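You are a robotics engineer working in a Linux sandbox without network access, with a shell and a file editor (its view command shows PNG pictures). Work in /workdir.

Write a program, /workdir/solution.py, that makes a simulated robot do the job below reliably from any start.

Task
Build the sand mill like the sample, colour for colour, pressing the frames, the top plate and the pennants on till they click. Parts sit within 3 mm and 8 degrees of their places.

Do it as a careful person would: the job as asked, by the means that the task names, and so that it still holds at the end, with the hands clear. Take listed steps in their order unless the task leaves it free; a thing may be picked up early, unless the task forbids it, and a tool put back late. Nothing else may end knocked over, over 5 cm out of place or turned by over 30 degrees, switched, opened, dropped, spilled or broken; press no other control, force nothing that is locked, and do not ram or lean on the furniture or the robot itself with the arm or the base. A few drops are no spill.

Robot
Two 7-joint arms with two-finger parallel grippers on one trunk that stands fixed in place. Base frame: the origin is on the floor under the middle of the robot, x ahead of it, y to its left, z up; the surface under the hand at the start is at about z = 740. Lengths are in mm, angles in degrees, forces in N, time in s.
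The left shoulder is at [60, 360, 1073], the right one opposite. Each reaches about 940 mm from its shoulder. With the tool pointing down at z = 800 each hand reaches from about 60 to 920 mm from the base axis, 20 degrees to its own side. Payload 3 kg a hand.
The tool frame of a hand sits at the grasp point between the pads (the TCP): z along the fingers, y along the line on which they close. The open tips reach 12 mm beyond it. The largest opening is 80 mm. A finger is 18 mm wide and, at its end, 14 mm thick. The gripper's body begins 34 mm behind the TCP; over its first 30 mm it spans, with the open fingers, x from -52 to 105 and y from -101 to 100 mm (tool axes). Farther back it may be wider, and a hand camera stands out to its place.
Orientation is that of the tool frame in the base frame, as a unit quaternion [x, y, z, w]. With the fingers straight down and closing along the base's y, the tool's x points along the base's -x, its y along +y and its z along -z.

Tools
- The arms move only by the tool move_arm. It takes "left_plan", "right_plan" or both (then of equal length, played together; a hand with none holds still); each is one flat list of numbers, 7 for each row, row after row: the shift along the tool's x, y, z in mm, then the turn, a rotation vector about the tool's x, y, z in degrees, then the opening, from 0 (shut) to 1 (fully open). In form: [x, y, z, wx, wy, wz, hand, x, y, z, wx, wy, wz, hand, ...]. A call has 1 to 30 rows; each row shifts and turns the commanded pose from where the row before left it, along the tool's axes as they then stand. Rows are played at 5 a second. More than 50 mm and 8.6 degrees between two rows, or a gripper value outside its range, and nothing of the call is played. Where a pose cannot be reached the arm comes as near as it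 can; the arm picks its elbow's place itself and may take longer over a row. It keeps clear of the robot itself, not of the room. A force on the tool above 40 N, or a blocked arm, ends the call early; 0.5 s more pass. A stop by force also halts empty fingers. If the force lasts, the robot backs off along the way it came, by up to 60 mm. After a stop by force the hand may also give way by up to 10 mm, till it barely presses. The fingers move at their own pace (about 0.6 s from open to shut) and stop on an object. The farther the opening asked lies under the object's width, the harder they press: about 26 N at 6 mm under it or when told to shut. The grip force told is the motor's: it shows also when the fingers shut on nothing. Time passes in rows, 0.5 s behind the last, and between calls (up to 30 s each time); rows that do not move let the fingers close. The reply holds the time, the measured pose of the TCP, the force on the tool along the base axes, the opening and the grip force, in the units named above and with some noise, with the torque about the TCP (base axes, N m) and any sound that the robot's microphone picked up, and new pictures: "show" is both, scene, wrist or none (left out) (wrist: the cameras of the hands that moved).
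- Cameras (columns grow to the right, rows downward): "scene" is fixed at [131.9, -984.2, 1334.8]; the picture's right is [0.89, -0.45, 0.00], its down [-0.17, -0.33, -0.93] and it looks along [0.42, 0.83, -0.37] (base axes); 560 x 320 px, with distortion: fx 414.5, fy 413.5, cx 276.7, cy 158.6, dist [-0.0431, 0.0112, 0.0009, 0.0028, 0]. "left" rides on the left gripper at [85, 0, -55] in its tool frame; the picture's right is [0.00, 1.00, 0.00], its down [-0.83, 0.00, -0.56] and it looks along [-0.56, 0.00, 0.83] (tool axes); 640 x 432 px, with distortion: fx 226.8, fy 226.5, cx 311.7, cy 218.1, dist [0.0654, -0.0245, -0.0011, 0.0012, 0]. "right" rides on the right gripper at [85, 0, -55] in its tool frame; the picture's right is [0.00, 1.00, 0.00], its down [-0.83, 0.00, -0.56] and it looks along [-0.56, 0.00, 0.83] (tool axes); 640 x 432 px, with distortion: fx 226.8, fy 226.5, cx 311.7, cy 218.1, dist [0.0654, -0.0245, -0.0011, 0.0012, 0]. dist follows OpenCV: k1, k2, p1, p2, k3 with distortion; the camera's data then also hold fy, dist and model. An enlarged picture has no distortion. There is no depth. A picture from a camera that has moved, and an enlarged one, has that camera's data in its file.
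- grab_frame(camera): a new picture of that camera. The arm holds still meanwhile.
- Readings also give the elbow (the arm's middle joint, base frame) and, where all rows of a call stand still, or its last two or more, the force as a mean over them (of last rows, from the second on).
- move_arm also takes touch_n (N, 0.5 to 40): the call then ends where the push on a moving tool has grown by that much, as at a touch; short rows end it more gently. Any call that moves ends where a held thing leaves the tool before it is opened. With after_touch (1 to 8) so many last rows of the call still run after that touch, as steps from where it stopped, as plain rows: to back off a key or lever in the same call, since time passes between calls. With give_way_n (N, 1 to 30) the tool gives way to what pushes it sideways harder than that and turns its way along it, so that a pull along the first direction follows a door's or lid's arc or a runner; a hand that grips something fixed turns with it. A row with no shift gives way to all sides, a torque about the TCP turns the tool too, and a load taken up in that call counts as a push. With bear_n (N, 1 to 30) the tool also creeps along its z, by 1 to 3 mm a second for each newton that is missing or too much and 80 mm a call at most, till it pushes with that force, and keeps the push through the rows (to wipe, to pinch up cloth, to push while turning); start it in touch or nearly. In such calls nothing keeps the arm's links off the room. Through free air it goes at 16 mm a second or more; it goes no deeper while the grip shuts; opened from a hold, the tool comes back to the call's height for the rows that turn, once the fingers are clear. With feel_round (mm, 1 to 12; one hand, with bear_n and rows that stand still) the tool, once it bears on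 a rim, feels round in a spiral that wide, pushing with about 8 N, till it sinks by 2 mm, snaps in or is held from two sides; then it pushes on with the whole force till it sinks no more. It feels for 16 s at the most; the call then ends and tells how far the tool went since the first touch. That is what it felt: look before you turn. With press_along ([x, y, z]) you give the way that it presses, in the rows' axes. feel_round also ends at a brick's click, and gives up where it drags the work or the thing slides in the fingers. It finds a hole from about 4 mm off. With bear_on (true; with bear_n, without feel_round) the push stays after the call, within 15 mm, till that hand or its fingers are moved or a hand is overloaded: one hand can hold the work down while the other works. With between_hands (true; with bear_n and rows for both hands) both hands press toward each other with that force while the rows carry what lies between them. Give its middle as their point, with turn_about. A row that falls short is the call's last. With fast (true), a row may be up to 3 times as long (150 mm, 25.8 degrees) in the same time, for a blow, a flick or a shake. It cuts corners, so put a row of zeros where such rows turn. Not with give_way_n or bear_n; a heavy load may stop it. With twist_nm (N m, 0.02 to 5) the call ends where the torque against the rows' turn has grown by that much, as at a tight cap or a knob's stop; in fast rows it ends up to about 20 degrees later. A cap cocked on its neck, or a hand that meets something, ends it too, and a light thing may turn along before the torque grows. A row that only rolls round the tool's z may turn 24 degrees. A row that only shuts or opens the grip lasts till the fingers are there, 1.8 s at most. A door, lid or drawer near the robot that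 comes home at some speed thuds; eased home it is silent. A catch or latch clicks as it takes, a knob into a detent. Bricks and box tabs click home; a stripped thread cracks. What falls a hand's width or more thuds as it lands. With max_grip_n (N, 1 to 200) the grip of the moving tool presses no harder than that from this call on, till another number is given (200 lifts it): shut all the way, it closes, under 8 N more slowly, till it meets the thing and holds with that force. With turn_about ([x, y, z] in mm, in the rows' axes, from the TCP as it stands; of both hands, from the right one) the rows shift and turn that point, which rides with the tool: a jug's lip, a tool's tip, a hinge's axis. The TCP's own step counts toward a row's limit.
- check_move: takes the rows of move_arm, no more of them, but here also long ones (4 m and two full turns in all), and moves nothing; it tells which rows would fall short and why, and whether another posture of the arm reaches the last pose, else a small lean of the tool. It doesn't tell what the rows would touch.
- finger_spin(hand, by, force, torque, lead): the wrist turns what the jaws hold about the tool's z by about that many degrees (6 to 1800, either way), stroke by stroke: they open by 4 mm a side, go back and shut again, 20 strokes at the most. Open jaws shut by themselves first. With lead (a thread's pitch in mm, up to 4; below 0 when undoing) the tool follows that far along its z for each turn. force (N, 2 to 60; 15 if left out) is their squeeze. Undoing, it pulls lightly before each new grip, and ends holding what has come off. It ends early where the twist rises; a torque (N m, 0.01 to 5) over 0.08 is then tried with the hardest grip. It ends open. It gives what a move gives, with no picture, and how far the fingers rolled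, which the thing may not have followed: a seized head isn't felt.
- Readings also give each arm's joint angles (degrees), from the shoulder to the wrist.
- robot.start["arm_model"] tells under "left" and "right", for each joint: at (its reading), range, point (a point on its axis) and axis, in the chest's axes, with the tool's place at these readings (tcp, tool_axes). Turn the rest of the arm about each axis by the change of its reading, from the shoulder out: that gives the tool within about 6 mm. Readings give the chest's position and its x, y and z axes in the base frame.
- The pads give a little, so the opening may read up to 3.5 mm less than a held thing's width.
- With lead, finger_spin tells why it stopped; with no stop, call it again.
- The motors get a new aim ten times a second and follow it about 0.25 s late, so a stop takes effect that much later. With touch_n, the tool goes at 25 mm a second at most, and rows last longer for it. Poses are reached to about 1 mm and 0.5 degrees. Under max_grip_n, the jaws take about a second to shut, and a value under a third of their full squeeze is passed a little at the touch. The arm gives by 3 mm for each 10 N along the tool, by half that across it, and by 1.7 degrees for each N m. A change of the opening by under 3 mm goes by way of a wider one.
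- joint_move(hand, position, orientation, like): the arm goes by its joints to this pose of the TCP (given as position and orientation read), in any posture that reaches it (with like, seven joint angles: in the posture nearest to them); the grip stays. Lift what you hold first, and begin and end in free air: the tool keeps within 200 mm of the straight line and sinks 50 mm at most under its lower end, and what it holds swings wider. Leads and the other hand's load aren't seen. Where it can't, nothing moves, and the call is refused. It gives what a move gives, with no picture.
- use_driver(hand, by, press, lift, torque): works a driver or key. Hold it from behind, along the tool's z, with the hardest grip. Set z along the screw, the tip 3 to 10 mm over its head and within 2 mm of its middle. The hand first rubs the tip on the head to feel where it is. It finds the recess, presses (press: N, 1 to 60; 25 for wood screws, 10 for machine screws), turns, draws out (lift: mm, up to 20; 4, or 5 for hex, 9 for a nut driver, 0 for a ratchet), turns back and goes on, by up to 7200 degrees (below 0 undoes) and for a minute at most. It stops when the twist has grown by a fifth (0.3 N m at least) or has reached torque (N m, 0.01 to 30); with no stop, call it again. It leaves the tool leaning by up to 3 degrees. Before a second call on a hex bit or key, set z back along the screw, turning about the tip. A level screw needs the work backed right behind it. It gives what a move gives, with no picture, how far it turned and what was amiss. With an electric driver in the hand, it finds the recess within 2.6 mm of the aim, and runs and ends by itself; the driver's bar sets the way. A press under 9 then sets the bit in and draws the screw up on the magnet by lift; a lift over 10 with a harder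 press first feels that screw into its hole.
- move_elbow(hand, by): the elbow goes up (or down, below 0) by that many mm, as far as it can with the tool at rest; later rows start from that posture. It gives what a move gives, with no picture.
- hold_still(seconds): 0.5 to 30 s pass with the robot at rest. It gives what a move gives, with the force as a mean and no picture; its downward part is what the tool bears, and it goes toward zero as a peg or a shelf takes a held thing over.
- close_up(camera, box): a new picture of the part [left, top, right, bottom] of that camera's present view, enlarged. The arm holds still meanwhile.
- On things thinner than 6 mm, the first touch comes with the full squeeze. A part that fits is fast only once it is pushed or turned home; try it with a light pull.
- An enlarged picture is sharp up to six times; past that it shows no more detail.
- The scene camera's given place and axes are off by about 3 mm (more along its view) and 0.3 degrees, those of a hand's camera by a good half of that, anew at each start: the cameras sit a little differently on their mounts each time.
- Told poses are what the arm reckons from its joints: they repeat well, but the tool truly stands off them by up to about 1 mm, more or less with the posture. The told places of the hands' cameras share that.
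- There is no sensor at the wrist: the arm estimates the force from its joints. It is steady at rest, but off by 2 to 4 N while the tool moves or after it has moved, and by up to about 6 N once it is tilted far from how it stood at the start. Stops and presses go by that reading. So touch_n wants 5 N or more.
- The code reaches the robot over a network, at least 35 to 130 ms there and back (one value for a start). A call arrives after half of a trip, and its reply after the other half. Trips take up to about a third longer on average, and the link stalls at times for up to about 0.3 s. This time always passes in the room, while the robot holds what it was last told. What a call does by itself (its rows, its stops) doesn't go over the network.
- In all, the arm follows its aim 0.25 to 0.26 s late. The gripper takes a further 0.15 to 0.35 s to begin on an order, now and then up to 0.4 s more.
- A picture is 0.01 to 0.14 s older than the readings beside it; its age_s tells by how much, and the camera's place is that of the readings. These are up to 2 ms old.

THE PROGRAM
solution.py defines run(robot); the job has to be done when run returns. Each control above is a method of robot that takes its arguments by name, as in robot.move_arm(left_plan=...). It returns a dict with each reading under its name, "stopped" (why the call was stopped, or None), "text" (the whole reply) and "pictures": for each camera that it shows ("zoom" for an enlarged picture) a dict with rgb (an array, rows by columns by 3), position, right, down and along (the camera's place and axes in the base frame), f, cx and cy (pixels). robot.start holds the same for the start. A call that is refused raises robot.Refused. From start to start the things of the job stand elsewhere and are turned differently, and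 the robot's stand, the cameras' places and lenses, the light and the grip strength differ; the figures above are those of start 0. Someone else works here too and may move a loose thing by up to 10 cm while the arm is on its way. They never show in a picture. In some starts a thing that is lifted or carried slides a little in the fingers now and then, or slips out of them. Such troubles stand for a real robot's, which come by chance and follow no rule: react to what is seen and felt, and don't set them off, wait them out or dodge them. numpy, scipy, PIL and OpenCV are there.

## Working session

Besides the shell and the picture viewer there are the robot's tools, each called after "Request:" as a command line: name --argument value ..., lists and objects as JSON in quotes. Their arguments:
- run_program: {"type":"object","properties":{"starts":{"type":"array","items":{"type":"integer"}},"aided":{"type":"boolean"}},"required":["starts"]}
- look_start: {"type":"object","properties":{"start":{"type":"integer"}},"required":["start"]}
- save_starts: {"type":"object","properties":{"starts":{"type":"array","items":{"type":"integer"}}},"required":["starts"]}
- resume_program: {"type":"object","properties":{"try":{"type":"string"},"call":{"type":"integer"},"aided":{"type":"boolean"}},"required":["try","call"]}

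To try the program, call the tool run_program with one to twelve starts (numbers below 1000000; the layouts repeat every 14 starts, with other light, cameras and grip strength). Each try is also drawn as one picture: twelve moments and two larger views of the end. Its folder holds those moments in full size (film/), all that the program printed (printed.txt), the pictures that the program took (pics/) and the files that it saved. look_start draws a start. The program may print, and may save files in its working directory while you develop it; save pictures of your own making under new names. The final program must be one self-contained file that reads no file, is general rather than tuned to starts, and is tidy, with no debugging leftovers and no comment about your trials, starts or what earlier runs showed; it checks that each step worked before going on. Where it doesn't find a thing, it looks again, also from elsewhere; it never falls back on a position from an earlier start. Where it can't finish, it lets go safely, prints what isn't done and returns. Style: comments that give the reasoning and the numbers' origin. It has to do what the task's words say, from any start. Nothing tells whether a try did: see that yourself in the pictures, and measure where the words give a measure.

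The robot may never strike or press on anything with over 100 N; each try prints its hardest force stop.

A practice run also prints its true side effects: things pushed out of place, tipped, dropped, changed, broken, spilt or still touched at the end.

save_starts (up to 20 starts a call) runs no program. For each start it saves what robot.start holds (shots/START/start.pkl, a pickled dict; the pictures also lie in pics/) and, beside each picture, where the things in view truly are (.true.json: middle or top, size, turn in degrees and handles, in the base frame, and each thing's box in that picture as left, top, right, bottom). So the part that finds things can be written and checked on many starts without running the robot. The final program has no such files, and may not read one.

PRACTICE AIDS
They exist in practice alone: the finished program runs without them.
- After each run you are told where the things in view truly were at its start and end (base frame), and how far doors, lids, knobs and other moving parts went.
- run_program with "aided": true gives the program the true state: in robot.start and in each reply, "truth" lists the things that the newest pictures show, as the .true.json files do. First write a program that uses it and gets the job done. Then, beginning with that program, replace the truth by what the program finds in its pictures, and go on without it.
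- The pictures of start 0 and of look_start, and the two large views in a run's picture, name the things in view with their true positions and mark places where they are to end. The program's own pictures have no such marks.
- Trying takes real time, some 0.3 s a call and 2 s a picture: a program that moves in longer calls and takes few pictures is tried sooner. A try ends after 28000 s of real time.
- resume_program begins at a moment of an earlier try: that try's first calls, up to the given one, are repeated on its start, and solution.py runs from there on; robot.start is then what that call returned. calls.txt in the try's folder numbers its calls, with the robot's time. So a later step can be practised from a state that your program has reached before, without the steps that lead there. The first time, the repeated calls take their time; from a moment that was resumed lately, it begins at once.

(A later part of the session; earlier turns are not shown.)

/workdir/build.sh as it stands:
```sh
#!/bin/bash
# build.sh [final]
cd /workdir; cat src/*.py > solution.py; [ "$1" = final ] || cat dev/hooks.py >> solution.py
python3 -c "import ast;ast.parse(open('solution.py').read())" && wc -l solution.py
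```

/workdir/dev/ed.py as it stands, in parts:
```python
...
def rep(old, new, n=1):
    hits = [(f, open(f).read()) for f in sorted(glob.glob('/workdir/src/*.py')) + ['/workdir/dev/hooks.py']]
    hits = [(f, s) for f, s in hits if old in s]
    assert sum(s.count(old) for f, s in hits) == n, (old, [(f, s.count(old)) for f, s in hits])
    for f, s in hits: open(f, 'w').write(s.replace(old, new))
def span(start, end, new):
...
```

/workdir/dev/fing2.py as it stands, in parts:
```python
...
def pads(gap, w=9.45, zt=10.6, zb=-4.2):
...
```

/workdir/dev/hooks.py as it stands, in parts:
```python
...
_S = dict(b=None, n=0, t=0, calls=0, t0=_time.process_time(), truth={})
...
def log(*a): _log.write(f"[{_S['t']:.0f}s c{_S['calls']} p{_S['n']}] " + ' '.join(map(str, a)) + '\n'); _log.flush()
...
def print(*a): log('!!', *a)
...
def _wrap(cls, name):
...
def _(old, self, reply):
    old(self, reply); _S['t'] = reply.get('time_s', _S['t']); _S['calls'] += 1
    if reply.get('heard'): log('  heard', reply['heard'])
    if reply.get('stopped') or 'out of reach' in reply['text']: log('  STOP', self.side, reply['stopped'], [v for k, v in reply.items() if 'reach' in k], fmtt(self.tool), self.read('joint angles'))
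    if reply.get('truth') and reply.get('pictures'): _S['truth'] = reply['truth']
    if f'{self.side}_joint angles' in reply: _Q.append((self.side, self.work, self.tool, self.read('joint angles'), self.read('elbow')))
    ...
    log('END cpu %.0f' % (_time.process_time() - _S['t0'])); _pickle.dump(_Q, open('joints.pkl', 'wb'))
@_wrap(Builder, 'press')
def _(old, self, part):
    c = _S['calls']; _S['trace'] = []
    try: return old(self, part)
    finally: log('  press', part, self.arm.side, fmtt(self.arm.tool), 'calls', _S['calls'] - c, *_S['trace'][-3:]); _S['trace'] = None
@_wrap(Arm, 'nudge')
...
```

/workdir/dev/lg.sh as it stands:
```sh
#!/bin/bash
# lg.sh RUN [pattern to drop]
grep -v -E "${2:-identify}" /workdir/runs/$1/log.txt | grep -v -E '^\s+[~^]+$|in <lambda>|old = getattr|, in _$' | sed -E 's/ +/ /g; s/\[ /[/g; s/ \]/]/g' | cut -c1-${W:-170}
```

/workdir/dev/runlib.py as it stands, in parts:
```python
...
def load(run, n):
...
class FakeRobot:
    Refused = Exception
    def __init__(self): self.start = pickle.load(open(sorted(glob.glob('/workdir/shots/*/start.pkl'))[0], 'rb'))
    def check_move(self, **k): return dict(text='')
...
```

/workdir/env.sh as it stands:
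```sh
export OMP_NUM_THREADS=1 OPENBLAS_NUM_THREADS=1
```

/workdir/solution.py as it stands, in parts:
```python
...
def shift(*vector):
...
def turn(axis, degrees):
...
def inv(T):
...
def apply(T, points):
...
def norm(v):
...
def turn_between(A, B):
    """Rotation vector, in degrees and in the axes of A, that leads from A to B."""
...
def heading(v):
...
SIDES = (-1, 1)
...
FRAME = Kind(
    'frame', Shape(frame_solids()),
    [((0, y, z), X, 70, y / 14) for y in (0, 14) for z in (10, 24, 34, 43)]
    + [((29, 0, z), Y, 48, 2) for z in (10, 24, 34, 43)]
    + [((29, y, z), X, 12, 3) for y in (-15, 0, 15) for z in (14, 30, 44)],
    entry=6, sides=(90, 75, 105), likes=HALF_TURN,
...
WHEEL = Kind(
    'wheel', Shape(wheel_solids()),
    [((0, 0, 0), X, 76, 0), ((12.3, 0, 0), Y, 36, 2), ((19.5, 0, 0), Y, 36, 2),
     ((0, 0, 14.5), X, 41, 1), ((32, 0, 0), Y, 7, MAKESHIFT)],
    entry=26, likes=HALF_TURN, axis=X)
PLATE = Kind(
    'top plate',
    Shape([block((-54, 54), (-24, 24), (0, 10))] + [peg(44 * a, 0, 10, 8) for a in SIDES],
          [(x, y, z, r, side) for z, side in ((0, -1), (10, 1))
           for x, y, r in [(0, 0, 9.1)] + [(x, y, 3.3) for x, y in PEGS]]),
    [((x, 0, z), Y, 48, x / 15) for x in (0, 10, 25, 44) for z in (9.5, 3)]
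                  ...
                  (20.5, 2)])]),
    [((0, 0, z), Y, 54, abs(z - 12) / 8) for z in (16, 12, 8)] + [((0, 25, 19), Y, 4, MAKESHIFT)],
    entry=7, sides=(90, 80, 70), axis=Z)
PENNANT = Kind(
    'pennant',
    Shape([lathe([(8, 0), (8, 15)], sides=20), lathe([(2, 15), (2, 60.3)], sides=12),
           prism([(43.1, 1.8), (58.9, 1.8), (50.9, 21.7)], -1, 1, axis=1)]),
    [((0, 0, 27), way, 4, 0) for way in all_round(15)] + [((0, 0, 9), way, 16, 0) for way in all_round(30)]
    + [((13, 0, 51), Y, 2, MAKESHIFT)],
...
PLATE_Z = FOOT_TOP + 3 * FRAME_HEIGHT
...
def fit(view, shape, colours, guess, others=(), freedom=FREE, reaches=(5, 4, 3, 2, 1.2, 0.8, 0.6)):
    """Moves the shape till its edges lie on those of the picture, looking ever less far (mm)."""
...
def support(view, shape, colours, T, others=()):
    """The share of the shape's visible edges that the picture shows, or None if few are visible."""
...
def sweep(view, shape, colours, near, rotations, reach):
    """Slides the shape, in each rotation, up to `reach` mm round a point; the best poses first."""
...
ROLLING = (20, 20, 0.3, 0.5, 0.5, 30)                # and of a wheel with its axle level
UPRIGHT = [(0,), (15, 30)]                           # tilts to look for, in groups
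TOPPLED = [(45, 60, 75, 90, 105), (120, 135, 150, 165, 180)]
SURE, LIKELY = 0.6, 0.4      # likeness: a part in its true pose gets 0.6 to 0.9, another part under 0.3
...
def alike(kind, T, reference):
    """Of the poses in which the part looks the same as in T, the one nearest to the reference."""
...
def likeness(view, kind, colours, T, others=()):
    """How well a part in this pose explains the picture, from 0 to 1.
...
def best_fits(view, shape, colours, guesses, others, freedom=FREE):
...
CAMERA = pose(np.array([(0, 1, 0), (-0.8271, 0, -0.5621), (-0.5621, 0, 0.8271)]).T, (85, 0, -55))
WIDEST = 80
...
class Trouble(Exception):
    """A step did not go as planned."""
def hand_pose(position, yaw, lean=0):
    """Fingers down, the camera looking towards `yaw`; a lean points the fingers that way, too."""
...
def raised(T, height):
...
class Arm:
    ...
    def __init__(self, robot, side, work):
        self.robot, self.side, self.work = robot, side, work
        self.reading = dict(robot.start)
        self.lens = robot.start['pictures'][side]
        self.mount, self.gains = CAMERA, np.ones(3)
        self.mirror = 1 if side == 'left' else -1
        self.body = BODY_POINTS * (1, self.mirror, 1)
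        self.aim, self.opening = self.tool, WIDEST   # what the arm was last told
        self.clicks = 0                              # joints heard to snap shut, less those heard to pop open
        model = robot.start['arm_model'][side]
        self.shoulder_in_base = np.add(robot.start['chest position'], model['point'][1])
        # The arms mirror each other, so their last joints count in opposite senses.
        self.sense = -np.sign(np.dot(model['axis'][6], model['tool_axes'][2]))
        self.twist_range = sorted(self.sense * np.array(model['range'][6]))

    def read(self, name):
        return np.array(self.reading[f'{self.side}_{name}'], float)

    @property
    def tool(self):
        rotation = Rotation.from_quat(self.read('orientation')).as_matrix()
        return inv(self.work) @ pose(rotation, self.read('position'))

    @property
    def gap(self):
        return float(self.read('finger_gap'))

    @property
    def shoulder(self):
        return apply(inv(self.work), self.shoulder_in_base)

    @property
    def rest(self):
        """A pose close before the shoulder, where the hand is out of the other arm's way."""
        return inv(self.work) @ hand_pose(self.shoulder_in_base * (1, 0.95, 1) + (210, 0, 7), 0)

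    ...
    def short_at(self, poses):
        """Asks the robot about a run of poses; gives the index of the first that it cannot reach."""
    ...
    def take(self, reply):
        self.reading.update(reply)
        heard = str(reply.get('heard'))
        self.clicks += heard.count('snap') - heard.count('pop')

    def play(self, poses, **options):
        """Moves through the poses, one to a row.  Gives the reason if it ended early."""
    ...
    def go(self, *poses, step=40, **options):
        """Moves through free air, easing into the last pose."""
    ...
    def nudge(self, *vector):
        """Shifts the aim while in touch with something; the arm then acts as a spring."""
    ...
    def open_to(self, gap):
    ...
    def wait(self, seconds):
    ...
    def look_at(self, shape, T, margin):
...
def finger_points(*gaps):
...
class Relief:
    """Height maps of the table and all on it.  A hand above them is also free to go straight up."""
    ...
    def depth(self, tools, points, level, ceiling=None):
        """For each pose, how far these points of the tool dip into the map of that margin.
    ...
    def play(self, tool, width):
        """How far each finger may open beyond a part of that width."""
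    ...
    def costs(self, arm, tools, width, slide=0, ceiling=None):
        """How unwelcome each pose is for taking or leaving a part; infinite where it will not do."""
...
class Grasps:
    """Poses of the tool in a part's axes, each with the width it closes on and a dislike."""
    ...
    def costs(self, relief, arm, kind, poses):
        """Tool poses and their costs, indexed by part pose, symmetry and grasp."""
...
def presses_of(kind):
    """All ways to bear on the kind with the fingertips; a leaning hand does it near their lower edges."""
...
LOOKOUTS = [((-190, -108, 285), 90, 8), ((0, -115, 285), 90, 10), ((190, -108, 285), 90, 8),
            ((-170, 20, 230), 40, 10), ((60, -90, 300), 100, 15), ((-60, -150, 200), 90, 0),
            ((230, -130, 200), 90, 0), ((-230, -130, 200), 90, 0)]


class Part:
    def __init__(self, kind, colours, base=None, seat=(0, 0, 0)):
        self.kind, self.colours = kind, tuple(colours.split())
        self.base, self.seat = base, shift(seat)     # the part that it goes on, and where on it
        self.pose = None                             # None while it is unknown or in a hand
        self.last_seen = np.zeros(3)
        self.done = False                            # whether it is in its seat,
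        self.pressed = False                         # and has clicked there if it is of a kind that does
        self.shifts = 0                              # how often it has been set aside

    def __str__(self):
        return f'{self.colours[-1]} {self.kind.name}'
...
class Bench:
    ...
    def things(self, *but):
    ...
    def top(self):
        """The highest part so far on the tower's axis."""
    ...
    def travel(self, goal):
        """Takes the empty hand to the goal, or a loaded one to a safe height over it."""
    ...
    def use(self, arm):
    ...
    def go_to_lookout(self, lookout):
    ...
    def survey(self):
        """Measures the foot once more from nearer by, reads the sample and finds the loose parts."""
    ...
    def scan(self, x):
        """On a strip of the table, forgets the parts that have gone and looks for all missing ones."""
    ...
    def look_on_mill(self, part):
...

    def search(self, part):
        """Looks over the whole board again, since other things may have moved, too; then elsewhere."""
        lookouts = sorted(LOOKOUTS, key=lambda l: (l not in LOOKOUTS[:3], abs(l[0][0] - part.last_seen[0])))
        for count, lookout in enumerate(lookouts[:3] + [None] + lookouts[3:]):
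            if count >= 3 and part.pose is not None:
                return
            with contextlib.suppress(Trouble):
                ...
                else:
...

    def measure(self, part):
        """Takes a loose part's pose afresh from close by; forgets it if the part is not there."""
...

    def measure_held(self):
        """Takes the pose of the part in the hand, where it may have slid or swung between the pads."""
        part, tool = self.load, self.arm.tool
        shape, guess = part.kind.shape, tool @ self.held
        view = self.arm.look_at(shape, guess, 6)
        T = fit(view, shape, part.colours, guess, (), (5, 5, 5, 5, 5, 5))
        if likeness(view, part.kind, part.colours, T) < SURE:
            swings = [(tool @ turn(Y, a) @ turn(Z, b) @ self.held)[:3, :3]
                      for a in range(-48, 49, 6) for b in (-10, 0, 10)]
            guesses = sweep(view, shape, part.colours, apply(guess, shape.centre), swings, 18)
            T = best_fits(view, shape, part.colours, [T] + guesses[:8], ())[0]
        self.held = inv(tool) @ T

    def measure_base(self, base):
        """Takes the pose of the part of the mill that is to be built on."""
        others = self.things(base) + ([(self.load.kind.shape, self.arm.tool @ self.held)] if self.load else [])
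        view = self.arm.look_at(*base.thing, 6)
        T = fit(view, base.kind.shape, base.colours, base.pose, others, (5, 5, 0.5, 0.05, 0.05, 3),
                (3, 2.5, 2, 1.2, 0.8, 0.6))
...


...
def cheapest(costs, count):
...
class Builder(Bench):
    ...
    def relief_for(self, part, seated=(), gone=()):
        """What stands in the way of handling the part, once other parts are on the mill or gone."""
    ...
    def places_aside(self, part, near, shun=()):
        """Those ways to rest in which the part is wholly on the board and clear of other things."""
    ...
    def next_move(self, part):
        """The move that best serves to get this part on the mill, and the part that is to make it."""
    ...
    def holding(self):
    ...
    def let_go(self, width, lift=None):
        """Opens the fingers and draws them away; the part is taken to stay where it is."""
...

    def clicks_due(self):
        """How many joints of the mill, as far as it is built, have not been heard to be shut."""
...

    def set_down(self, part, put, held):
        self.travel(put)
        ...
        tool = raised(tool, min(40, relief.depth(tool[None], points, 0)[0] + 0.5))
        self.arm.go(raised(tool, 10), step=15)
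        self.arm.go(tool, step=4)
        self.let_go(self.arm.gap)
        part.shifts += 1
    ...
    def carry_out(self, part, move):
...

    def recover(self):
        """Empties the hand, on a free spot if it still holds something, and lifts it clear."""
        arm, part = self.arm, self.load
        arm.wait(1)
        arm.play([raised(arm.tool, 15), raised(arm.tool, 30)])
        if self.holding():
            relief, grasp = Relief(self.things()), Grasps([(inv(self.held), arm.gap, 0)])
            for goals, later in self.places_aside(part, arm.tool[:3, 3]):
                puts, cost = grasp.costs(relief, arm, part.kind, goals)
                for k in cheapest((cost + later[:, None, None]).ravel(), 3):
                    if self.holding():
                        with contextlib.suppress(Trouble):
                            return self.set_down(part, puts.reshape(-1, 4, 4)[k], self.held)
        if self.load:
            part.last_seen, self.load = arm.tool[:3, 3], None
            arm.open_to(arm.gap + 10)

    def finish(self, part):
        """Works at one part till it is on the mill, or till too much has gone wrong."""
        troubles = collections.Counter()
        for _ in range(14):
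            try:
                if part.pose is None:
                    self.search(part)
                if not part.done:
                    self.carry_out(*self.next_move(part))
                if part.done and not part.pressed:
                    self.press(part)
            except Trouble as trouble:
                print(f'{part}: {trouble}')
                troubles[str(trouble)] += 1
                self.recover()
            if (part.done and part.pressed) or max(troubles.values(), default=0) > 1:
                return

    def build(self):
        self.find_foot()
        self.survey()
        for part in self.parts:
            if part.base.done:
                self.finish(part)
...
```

```bash
cd /workdir && . ./env.sh && cat > /tmp/e.py <<'E'
exec(open('dev/ed.py').read())
rep("""        self.clicks = 0                              # joints heard to snap shut, less those heard to pop open
""", """        self.heard = ''                              # all sounds so far
""")
rep("""        heard = str(reply.get('heard'))
        self.clicks += heard.count('snap') - heard.count('pop')
""", """        self.heard += str(reply.get('heard') or '')
""")
rep('''    @property
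    def shoulder(self):''', '''    @property
    def lag(self):
        """How far the tool is held up over its aim: 1 mm for about 2 N, and steadier than the told force."""
        return (self.tool - self.aim)[2, 3]

    @property
    def shoulder(self):''')
rep("[((0, 0, z), Y, 54, abs(z - 12) / 8) for z in (16, 12, 8)]", "[((0, 0, z), Y, 54, (16 - z) / 2) for z in (16, 12, 8)]")
span("    def measure_held(self):", "    def measure_base(self, base):", '''    def measure_held(self):
        """Takes the pose of the part in the hand, where it may have slid or swung between the pads.

        The distance of a thin pennant is hard to see, so there a pose near the known one is favoured.
        """
        part, tool = self.load, self.arm.tool
        shape, guess = part.kind.shape, tool @ self.held
        view = self.arm.look_at(shape, guess, 6)
        options = [(0.12 * (part.kind is PENNANT), fit(view, shape, part.colours, guess, (), UNMOVED)),
                   (0, fit(view, shape, part.colours, guess, (), (5, 5, 5, 5, 5, 5)))]
        if likeness(view, part.kind, part.colours, options[1][1]) < SURE:
            swings = [(tool @ turn(Y, a) @ turn(Z, b) @ self.held)[:3, :3]
                      for a in range(-48, 49, 6) for b in (-10, 0, 10)]
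            guesses = sweep(view, shape, part.colours, apply(guess, shape.centre), swings, 18)
            options += [(-0.05, T) for T in best_fits(view, shape, part.colours, guesses[:8], ())[:1]]
        self.held = inv(tool) @ max(options, key=lambda o: o[0] + (support(view, shape, part.colours, o[1]) or 0))[1]

''')
rep("""UPRIGHT = [(0,), (15, 30)] """, """UNMOVED = (0.25, 0.25, 0.25, 0.3, 0.3, 3)            # of a thing that is thought to be where it was
UPRIGHT = [(0,), (15, 30)] """)
rep("""        self.shifts = 0                              # how often it has been set aside
""", """        self.shifts = 0                              # how often it has been set aside
        self.troubles = collections.Counter()
""")
rep('''    @property
    def thing(self):''', '''    @property
    def finished(self):
        return self.done and (self.pressed or not self.kind.clicks)

    @property
    def given_up(self):
        return max(self.troubles.values(), default=0) >= 4 or sum(self.troubles.values()) + self.shifts >= 16

    @property
    def thing(self):''')
span("    def clicks_due(self):", "    def set_down(self", '''    def times_heard(self, sound):
        return sum(arm.heard.count(sound) for arm in self.arms)

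    def joints_open(self):
        """How many of the joints that were pressed are open now, by the sounds of their shutting and opening."""
        return sum(p.pressed for p in self.parts) - self.times_heard('snap') + self.times_heard('pop')

    def lower(self, kind, target):
        """Feels the held part down into its seat, but not so far that it clicks; says whether it is in."""
        arm = self.arm
        inside = kind.entry / 2 + 0.3 if kind.clicks else min(kind.entry - 1.7, 5.3)
        arm.go(raised(target, kind.entry + 5), step=15, touch_n=10)
        arm.go(raised(target, kind.entry + 2))
        while True:
            above = (arm.tool - target)[2, 3]
            if arm.lag > (1.3 if above < inside else 2) or above < (inside if kind.clicks else -4):
                return above < inside
            arm.nudge(0, 0, -1 if kind.clicks else -np.clip(above / 5, 1.2, 2.5))

    def seat(self, part, move):
        """A part that catches on a rim is lifted and tried a little aside; dragging it would pop joints."""
        arm, kind, target = self.arm, part.kind, move.put
        for offset in ((0, 0), (1.7, 0), (-1.7, 0), (0, 1.7), (0, -1.7), (3.4, 0), (-3.4, 0)):
            self.travel(target)
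            self.measure_held()
            self.measure_base(part.base)
            place = alike(kind, part.place, move.put @ self.held)
            target = place @ inv(self.held)
            if kind is WHEEL:                        # share the room between the walls with the fingers
                along = inv(self.held)[0, 3]
                target = shift(-np.sign(along) * np.clip(abs(along) - 11.5, 0, 3.5) / 2 * place[:3, 0]) @ target
            hand = np.vstack([arm.body, finger_points(arm.gap + 1)])
            if self.relief_for(part).depth(raised(target, 3)[None], hand, 0)[0] > 0 and (
                    norm(turn_between(target, move.put)) > 5 or norm((target - move.put)[:3, 3]) > 5):
                raise Trouble('it has slipped too far in the fingers')
            if self.lower(kind, shift(apply(turn(Z, heading(target[:3, 0])), (*offset, 0))) @ target):
                part.done = True
                self.let_go(arm.gap)
                part.pose = part.place if kind.axis is None else place
                return self.check(part, 2.7, 7)
            arm.go(raised(target, kind.entry + 15), step=10)
        raise Trouble('it would not go into its seat')

    def check(self, part, distance, degrees):
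        """Looks whether a part sits in its place within these bounds."""
        kind, others = part.kind, self.things(part)
        view = self.arm.look_at(*part.thing, 10)
        T = fit(view, kind.shape, part.colours, part.pose, others,
                (1, 1, 0.3, 0.5, 0.5, 10) if kind is PENNANT else (5, 5, 1, 5, 5, 5))
        score = support(view, kind.shape, part.colours, T, others)
        if score is not None and not (score > LIKELY and close_to(kind, T, part.place, distance, degrees)):
            part.done, part.pose = False, T if score > LIKELY else None
            raise Trouble('it does not sit right')

    def reach(self, options):
        """Takes an empty hand to the cheapest of these (cost, arm, pose, opening) that it can get to."""
        relief = Relief(self.things())
        for _, arm, tool, opening in (options[k] for k in cheapest([o[0] for o in options], 30)):
            self.use(arm)
            route = relief.route(arm, arm.tool, tool, opening)
            if route and arm.short_at(route) is None:
                arm.opening = opening
                arm.go(*route)
                return tool
        raise Trouble('it is out of reach for pressing')

    def bear_down(self, part, depth):
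        """Creeps down till it clicks; says whether it did.

        A click takes about 4 N.  The push ends at 12 N, or at 8 N on a pennant, which levers on the tower.
        """
        snaps, lowest = self.times_heard('snap'), self.arm.tool[2, 3] - depth
        while self.arm.lag < (4 if part.kind is PENNANT else 6) and self.arm.tool[2, 3] > lowest:
            self.arm.nudge(0, 0, -0.7)
            if self.times_heard('snap') > snaps:
                return True
        return False

    def press(self, part):
        """Presses on a part with the fingertips.  Were it gripped, its jump at the click could jerk the
        joints below open."""
        presses, relief, options = presses_of(part.kind), self.relief_for(part), []
        for arm in self.arms:
            tools, cost = (a[0] for a in presses.costs(relief, arm, part.kind, [part.pose]))
            options += [(cost[i, k] + presses.dislikes[k] + norm(turn_between(arm.tool, tools[i, k])) / 100
                         + (arm is not self.arm), arm, raised(tools[i, k], 30), presses.widths[k])
                        for i, k in np.ndindex(cost.shape)]
        hover = self.reach(options)
        self.arm.go(raised(hover, -20), step=15, touch_n=10)
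        self.arm.go(raised(hover, -25))
        part.pressed |= self.bear_down(part, 9) or self.joints_open() < 0
        self.arm.go(hover, step=15)

    def press_from_front(self, part):
        """Presses on a part that is built over: a frame gripped by its walls, the plate on its ends."""
        relief, options = Relief(self.things()), []
        points = [(0, -25, 28)] if part.kind is PLATE else [(0, -22, 15), (0, -22, 41)]
        for arm, point, side, lean in itertools.product(self.arms, points, SIDES, (60, 71)):
            tool = part.pose @ hand_pose(point, 90 * side, lean * side)
            if relief.depth(tool[None], arm.body, 0)[0] < 0:
                before = shift(0, -45, 0) @ tool
                options.append((relief.costs(arm, before[None], 70)[0], arm, before, WIDEST))
        before = self.reach(options)
        arm, tool = self.arm, shift(0, 45, 0) @ before
        arm.go(tool, step=10, touch_n=10)
        if part.kind is FRAME:
            arm.open_to(0)
        self.bear_down(part, 9)
        arm.go(arm.tool)
        arm.open_to(WIDEST)
        arm.go(tool, before, step=10)

    def shut_joints(self):
        """A joint that has popped open clicks again only under a push on its own part, so all are tried."""
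        for part in self.parts:
            if part.pressed and self.joints_open() > 0:
                self.attempt(part, self.press if part is self.top() or part.kind is PENNANT
                             else self.press_from_front)

''')
rep("""        self.arm.go(raised(tool, 10), step=15)
        self.arm.go(tool, step=4)
""", """        self.arm.go(raised(tool, 6), step=15, touch_n=10)
        self.arm.go(tool, step=3)
""")
span("    def recover(self):", None, '''    def recover(self):
        """Lifts the hand clear and empties it, on a free spot if it still holds something."""
        arm, part, relief = self.arm, self.load, Relief(self.things())
        arm.wait(1)
        arm.play([T for T in (raised(arm.tool, height) for height in (10, 20, 30))
                  if relief.depth(T[None], arm.body, 0, PLATE_Z - 6)[0] < 10] or [arm.tool])
        if self.holding():
            grasp = Grasps([(inv(self.held), arm.gap, 0)])
            for goals, later in self.places_aside(part, arm.tool[:3, 3]):
                puts, cost = grasp.costs(relief, arm, part.kind, goals)
                for k in cheapest((cost + later[:, None, None]).ravel(), 3):
                    if self.holding():
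                        with contextlib.suppress(Trouble):
                            return self.set_down(part, puts.reshape(-1, 4, 4)[k], self.held)
        if self.load:
            part.last_seen, self.load = arm.tool[:3, 3], None
            arm.open_to(arm.gap + 10)

    # The whole job

    def attempt(self, part, step):
        """Does one step with a part; if it goes wrong, leaves the hand empty and clear."""
        try:
            step(part)
            return True
        except Trouble as trouble:
            print(f'{part}: {trouble}')
            part.troubles[str(trouble)] += 1
            with contextlib.suppress(Trouble):
                self.recover()
            return False

    def advance(self, part):
        if part.pose is None:
            self.search(part)
        if not part.done and close_to(part.kind, part.pose, part.place, 2.5, 6):   # it has fallen into place
            part.done, part.pose = True, part.place if part.kind.axis is None else part.pose
        if not part.done:
            self.carry_out(*self.next_move(part))
        elif not part.finished:
            self.press(part)
            if not part.pressed:
                raise Trouble('it did not click')

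    def inspect(self):
        """Looks whether the parts that only lie on the mill have stayed there.  Says whether all have."""
        lying = [p for p in self.parts if p.done and not p.pressed]
        with contextlib.suppress(Trouble):
            self.go_to_lookout(BEFORE_MILL)
            for part in lying:
                with contextlib.suppress(Trouble):
                    self.check(part, 6, 12)          # from so far off, only a knock shows
        return all(p.done for p in lying)

    def next_part(self):
        return next((p for p in self.parts if p.base.done and not p.finished and not p.given_up), None)

    def build(self):
        self.find_foot()
        self.survey()
        for part in self.parts:
            if part.pose is None:
                self.attempt(part, self.search)
        pops = 0
        for _ in range(150):
            part = self.next_part()
            if part is None and self.inspect():
                break
            if part and not self.attempt(part, self.advance):
                self.look_round(part)
                self.inspect()
            if self.times_heard('pop') > pops:
                pops = self.times_heard('pop')
                self.shut_joints()
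        self.use(None)

    def left_undone(self):
        return ([f'the {p} is not {"pressed home" if p.done else "in its place"}' for p in self.parts if not p.finished]
                + ['a joint of the tower has popped open'] * (self.joints_open() > 0))


def run(robot):
    builder = Builder(robot)
    try:
        builder.build()
    except (Trouble, robot.Refused) as trouble:
        print('Stopped:', trouble)
        if builder.arm:
            with contextlib.suppress(Trouble, robot.Refused):
                builder.recover()
    undone = builder.left_undone()
    print('Not done: ' + '; '.join(undone) if undone else 'The sand mill is built.')
''')
span("    def search(self, part):", "    def measure(self, part):", '''    def look_from(self, lookout):
        with contextlib.suppress(Trouble):
            self.go_to_lookout(lookout)
            self.scan(lookout[0][0] + 200 * np.cos(np.radians(lookout[1])))

    def look_round(self, part):
        """Looks over the whole board again, first where this part was; others may have moved, too."""
        for lookout in sorted(LOOKOUTS[:3], key=lambda l: abs(l[0][0] - part.last_seen[0])):
            self.look_from(lookout)

    def search(self, part):
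        """Looks for a part that the look round the board has not shown: on the mill, then from elsewhere."""
        with contextlib.suppress(Trouble):
            self.look_on_mill(part)
        for lookout in LOOKOUTS[3:] + LOOKOUTS[:3]:
            if part.pose is None:
                self.look_from(lookout)
        if part.pose is None:
            raise Trouble('it was not found')

''')
rep("""            ((230, -130, 200), 90, 0), ((-230, -130, 200), 90, 0)]
""", """            ((230, -130, 200), 90, 0), ((-230, -130, 200), 90, 0)]
BEFORE_MILL = ((-5, -130, 290), 90, 30)
""")
E
python3 /tmp/e.py && python3 - <<'E'
s=open('/workdir/dev/hooks.py').read()
s=s.replace("@_wrap(Builder, 'press')\ndef _(old, self, part):","@_wrap(Builder, 'bear_down')\ndef _(old, self, part, depth):").replace("try: return old(self, part)\n","try: return old(self, part, depth)\n").replace("_S['trace'][-3:]","_S['trace'][-2:]")
s+='''@_wrap(Builder, 'check')
def _(old, self, part, *a):
    global close_to
    ct = close_to
    def spy(kind, A, B, *b): log('  check', part, (apply(A, kind.shape.centre) - apply(B, kind.shape.centre)), turn_between(alike(kind, A, B), B), 's%.2f' % support(_S['view'], kind.shape, part.colours, A, self.things(part))); return ct(kind, A, B, *b)
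    close_to = spy
    try: return old(self, part, *a)
    except Trouble: log('  CHECK FAILED', part); raise
    finally: close_to = ct
'''
open('/workdir/dev/hooks.py','w').write(s)
E
cat > dev/rbuild.sh <<'E'
#!/bin/bash
# rbuild.sh RUN PICTURE SIDE [body.py]: program that goes on from the state saved with that picture
cd /workdir; . ./env.sh; ./build.sh > /dev/null
python3 - "$@" >> solution.py <<'P'
import sys, pickle, glob, re, base64, numpy as np
run, n, side = sys.argv[1], int(sys.argv[2]), sys.argv[3]
d = pickle.load(open(f'runs/{run}/v{n:03d}.pkl', 'rb')); d.pop('truth')
st = pickle.load(open(sorted(glob.glob('shots/*/start.pkl'))[0], 'rb'))
import json
lens = {s: {k: v for k, v in st['pictures'][s].items() if k != 'rgb'} for s in ('left', 'right')}
line = [l for l in open(f'runs/{run}/log.txt') if 'mounts' in l][0]
mounts = [[float(v) for v in m.split()] for m in re.findall(r'\[([^\]]*)\]', line[line.index('mounts'):])]
print('_D =', repr(base64.b64encode(pickle.dumps((d, st['arm_model'], lens, mounts, side)))))
print('''
import base64
def _resume(robot):
    d, model, lens, mounts, side = _pickle.loads(base64.b64decode(_D))
    robot.start.update(arm_model=model, pictures={s: dict(l, rgb=np.zeros((432, 640, 3))) for s, l in lens.items()})
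    def find_foot(b):
        for a, m in zip(b.arms, mounts):
            a.work = d['work']; a.aim = a.tool; a.mount = shift(m) @ CAMERA; a.gains = d['gains'] if a.side == side else a.gains
            a.opening = 0 if d['load'] is not None and a.side == side else a.gap
        log('foot mounts', *map(np.array, mounts))
        for p, T, dn in zip((b.foot, *b.parts), d['poses'], d['done']):
            p.pose, p.done = T, dn; p.pressed = dn and p.kind.clicks; b.arms[0].heard += 'snap' * p.pressed
            if dn and p.kind.axis is None: p.pose = alike(p.kind, T, p.design)
        b.arm = b.arms[side == 'right']; b.load = None if d['load'] is None else b.parts[d['load']]; b.held = d['held']
        body(b)
    Builder.find_foot = find_foot; Builder.survey = lambda b: None
_run2 = run
def run(robot): _resume(robot); _run2(robot)
def body(b): pass
''')
if len(sys.argv) > 4: print(open(sys.argv[4]).read())
P
E
chmod +x dev/rbuild.sh
cat > /tmp/body.py <<'E'
def body(b):
    p = b.parts[-1]; b.load = None; p.done = p.pressed = True
    b.parts[-2].pose, p.pose = b.parts[-2].place, p.place
    b.shut_joints()
E
dev/rbuild.sh 021_start10 110 left /tmp/body.py; tail -3 runs/021_start10/calls.txt
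```

```text
548 665.3 s move_arm
549 666.3 s move_arm
550 670.9 s move_arm
```

Request:
resume_program --try "021_start10" --call 549 --aided true

```text
start 10: the program ran to its end; ended at 696 s after 25 calls; force stops 0; side effects: none; picture: runs/022_start10/film.png
truly, at the start (base frame, mm): white catch pan middle [630.0, 5.0, 760.0], turned -2.0 degrees; purple pail middle [572.0, -86.0, 754.0], turned 22.0 degrees; yellow mill wheel middle [690.0, 294.0, 769.0], turned 82.0 degrees; pink mill wheel middle [634.0, 235.0, 770.0], turned -90.0 degrees; orange mill wheel middle [717.0, 158.0, 770.0], turned -90.0 degrees; yellow hopper middle [690.0, -202.0, 773.0], turned -90.0 degrees; green sieve middle [689.0, -113.0, 760.0], turned -150.0 degrees; blue frame middle [817.0, 122.0, 781.0], turned -59.0 degrees; red frame middle [823.0, 4.0, 781.0], turned -2.0 degrees; green frame middle [854.0, 299.0, 777.0], turned 15.0 degrees; white top plate middle [630.0, 115.0, 761.0], turned -90.0 degrees; red pennant middle [562.0, -30.0, 770.0], turned -76.0 degrees; red pennant middle [783.0, -53.0, 782.0], turned 143.0 degrees; sample mill middle [793.0, -161.0, 878.0], turned -90.0 degrees; paddle wheel axle middle [675.0, -359.0, 770.0], turned -90.0 degrees; teal mill foot middle [715.0, 29.0, 767.0], turned -90.0 degrees
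truly, at the end (base frame, mm): white catch pan middle [716.0, 50.0, 765.0], turned -90.0 degrees; purple pail middle [716.0, -15.0, 771.0], turned 21.0 degrees; yellow mill wheel middle [716.0, 50.0, 805.0], turned 89.0 degrees; pink mill wheel middle [715.0, 49.0, 857.0], turned -91.0 degrees; orange mill wheel middle [715.0, 49.0, 909.0], turned -91.0 degrees; yellow hopper middle [716.0, 49.0, 952.0], turned -91.0 degrees; green sieve middle [716.0, 49.0, 974.0], turned -139.0 degrees; blue frame middle [716.0, 50.0, 805.0], turned -91.0 degrees; red frame middle [716.0, 50.0, 857.0], turned 89.0 degrees; green frame middle [716.0, 50.0, 909.0], turned -91.0 degrees; white top plate middle [716.0, 50.0, 941.0], turned -91.0 degrees; red pennant middle [715.0, 101.0, 973.0], turned 99.0 degrees; red pennant middle [715.0, 13.0, 973.0], turned 90.0 degrees
```

```bash
cd /workdir && . ./env.sh && W=190 dev/lg.sh 022_start10 | head -100; wc -l src/*.py dev/hooks.py
```

```text
[0s c0 p0] foot mounts [-1.9 0.4 1.9] [2.3 -0.4 -1.7]
[678s c4 p0] heard snap
[685s c13 p0] press blue frame left [-20. -24. 64.] yaw91 pitch60 roll0 calls 9 z64.5/lag5.7/F[-1 2 15] z64.5/lag6.4/F[0 2 17]
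[692s c18 p1] check white pan [0.8 0.9 -0.3] [1.4 0.2 0.2] s0.91
[692s c19 p2] check purple pail [1.4 1.5 -0.2] [-0.6 0.8 0.] s0.75
[692s c20 p3] check yellow wheel [0.8 0.7 0.4] [-0. 0.1 0.8] s0.76
[692s c21 p4] check pink wheel [1.2 -0.5 0.6] [-0. 0. 0.8] s0.54
[692s c22 p5] check orange wheel [1.4 0.2 1.] [-0. 0.1 0.5] s0.91
[692s c23 p6] check yellow hopper [0.5 0.7 -1.1] [0.1 -0. -0.] s0.85
[692s c24 p7] check green sieve [0.5 0. -0.3] [-0.1 -0.1 0.] s0.93
[696s c25 p7] !! The sand mill is built.
[696s c25 p7] END cpu 2
   231 src/a_geometry.py
   143 src/b_parts.py
   223 src/c_vision.py
   170 src/d_find.py
   248 src/e_arm.py
   279 src/f_plan.py
   285 src/g_bench.py
   509 src/h_job.py
    94 dev/hooks.py
  2182 total
```

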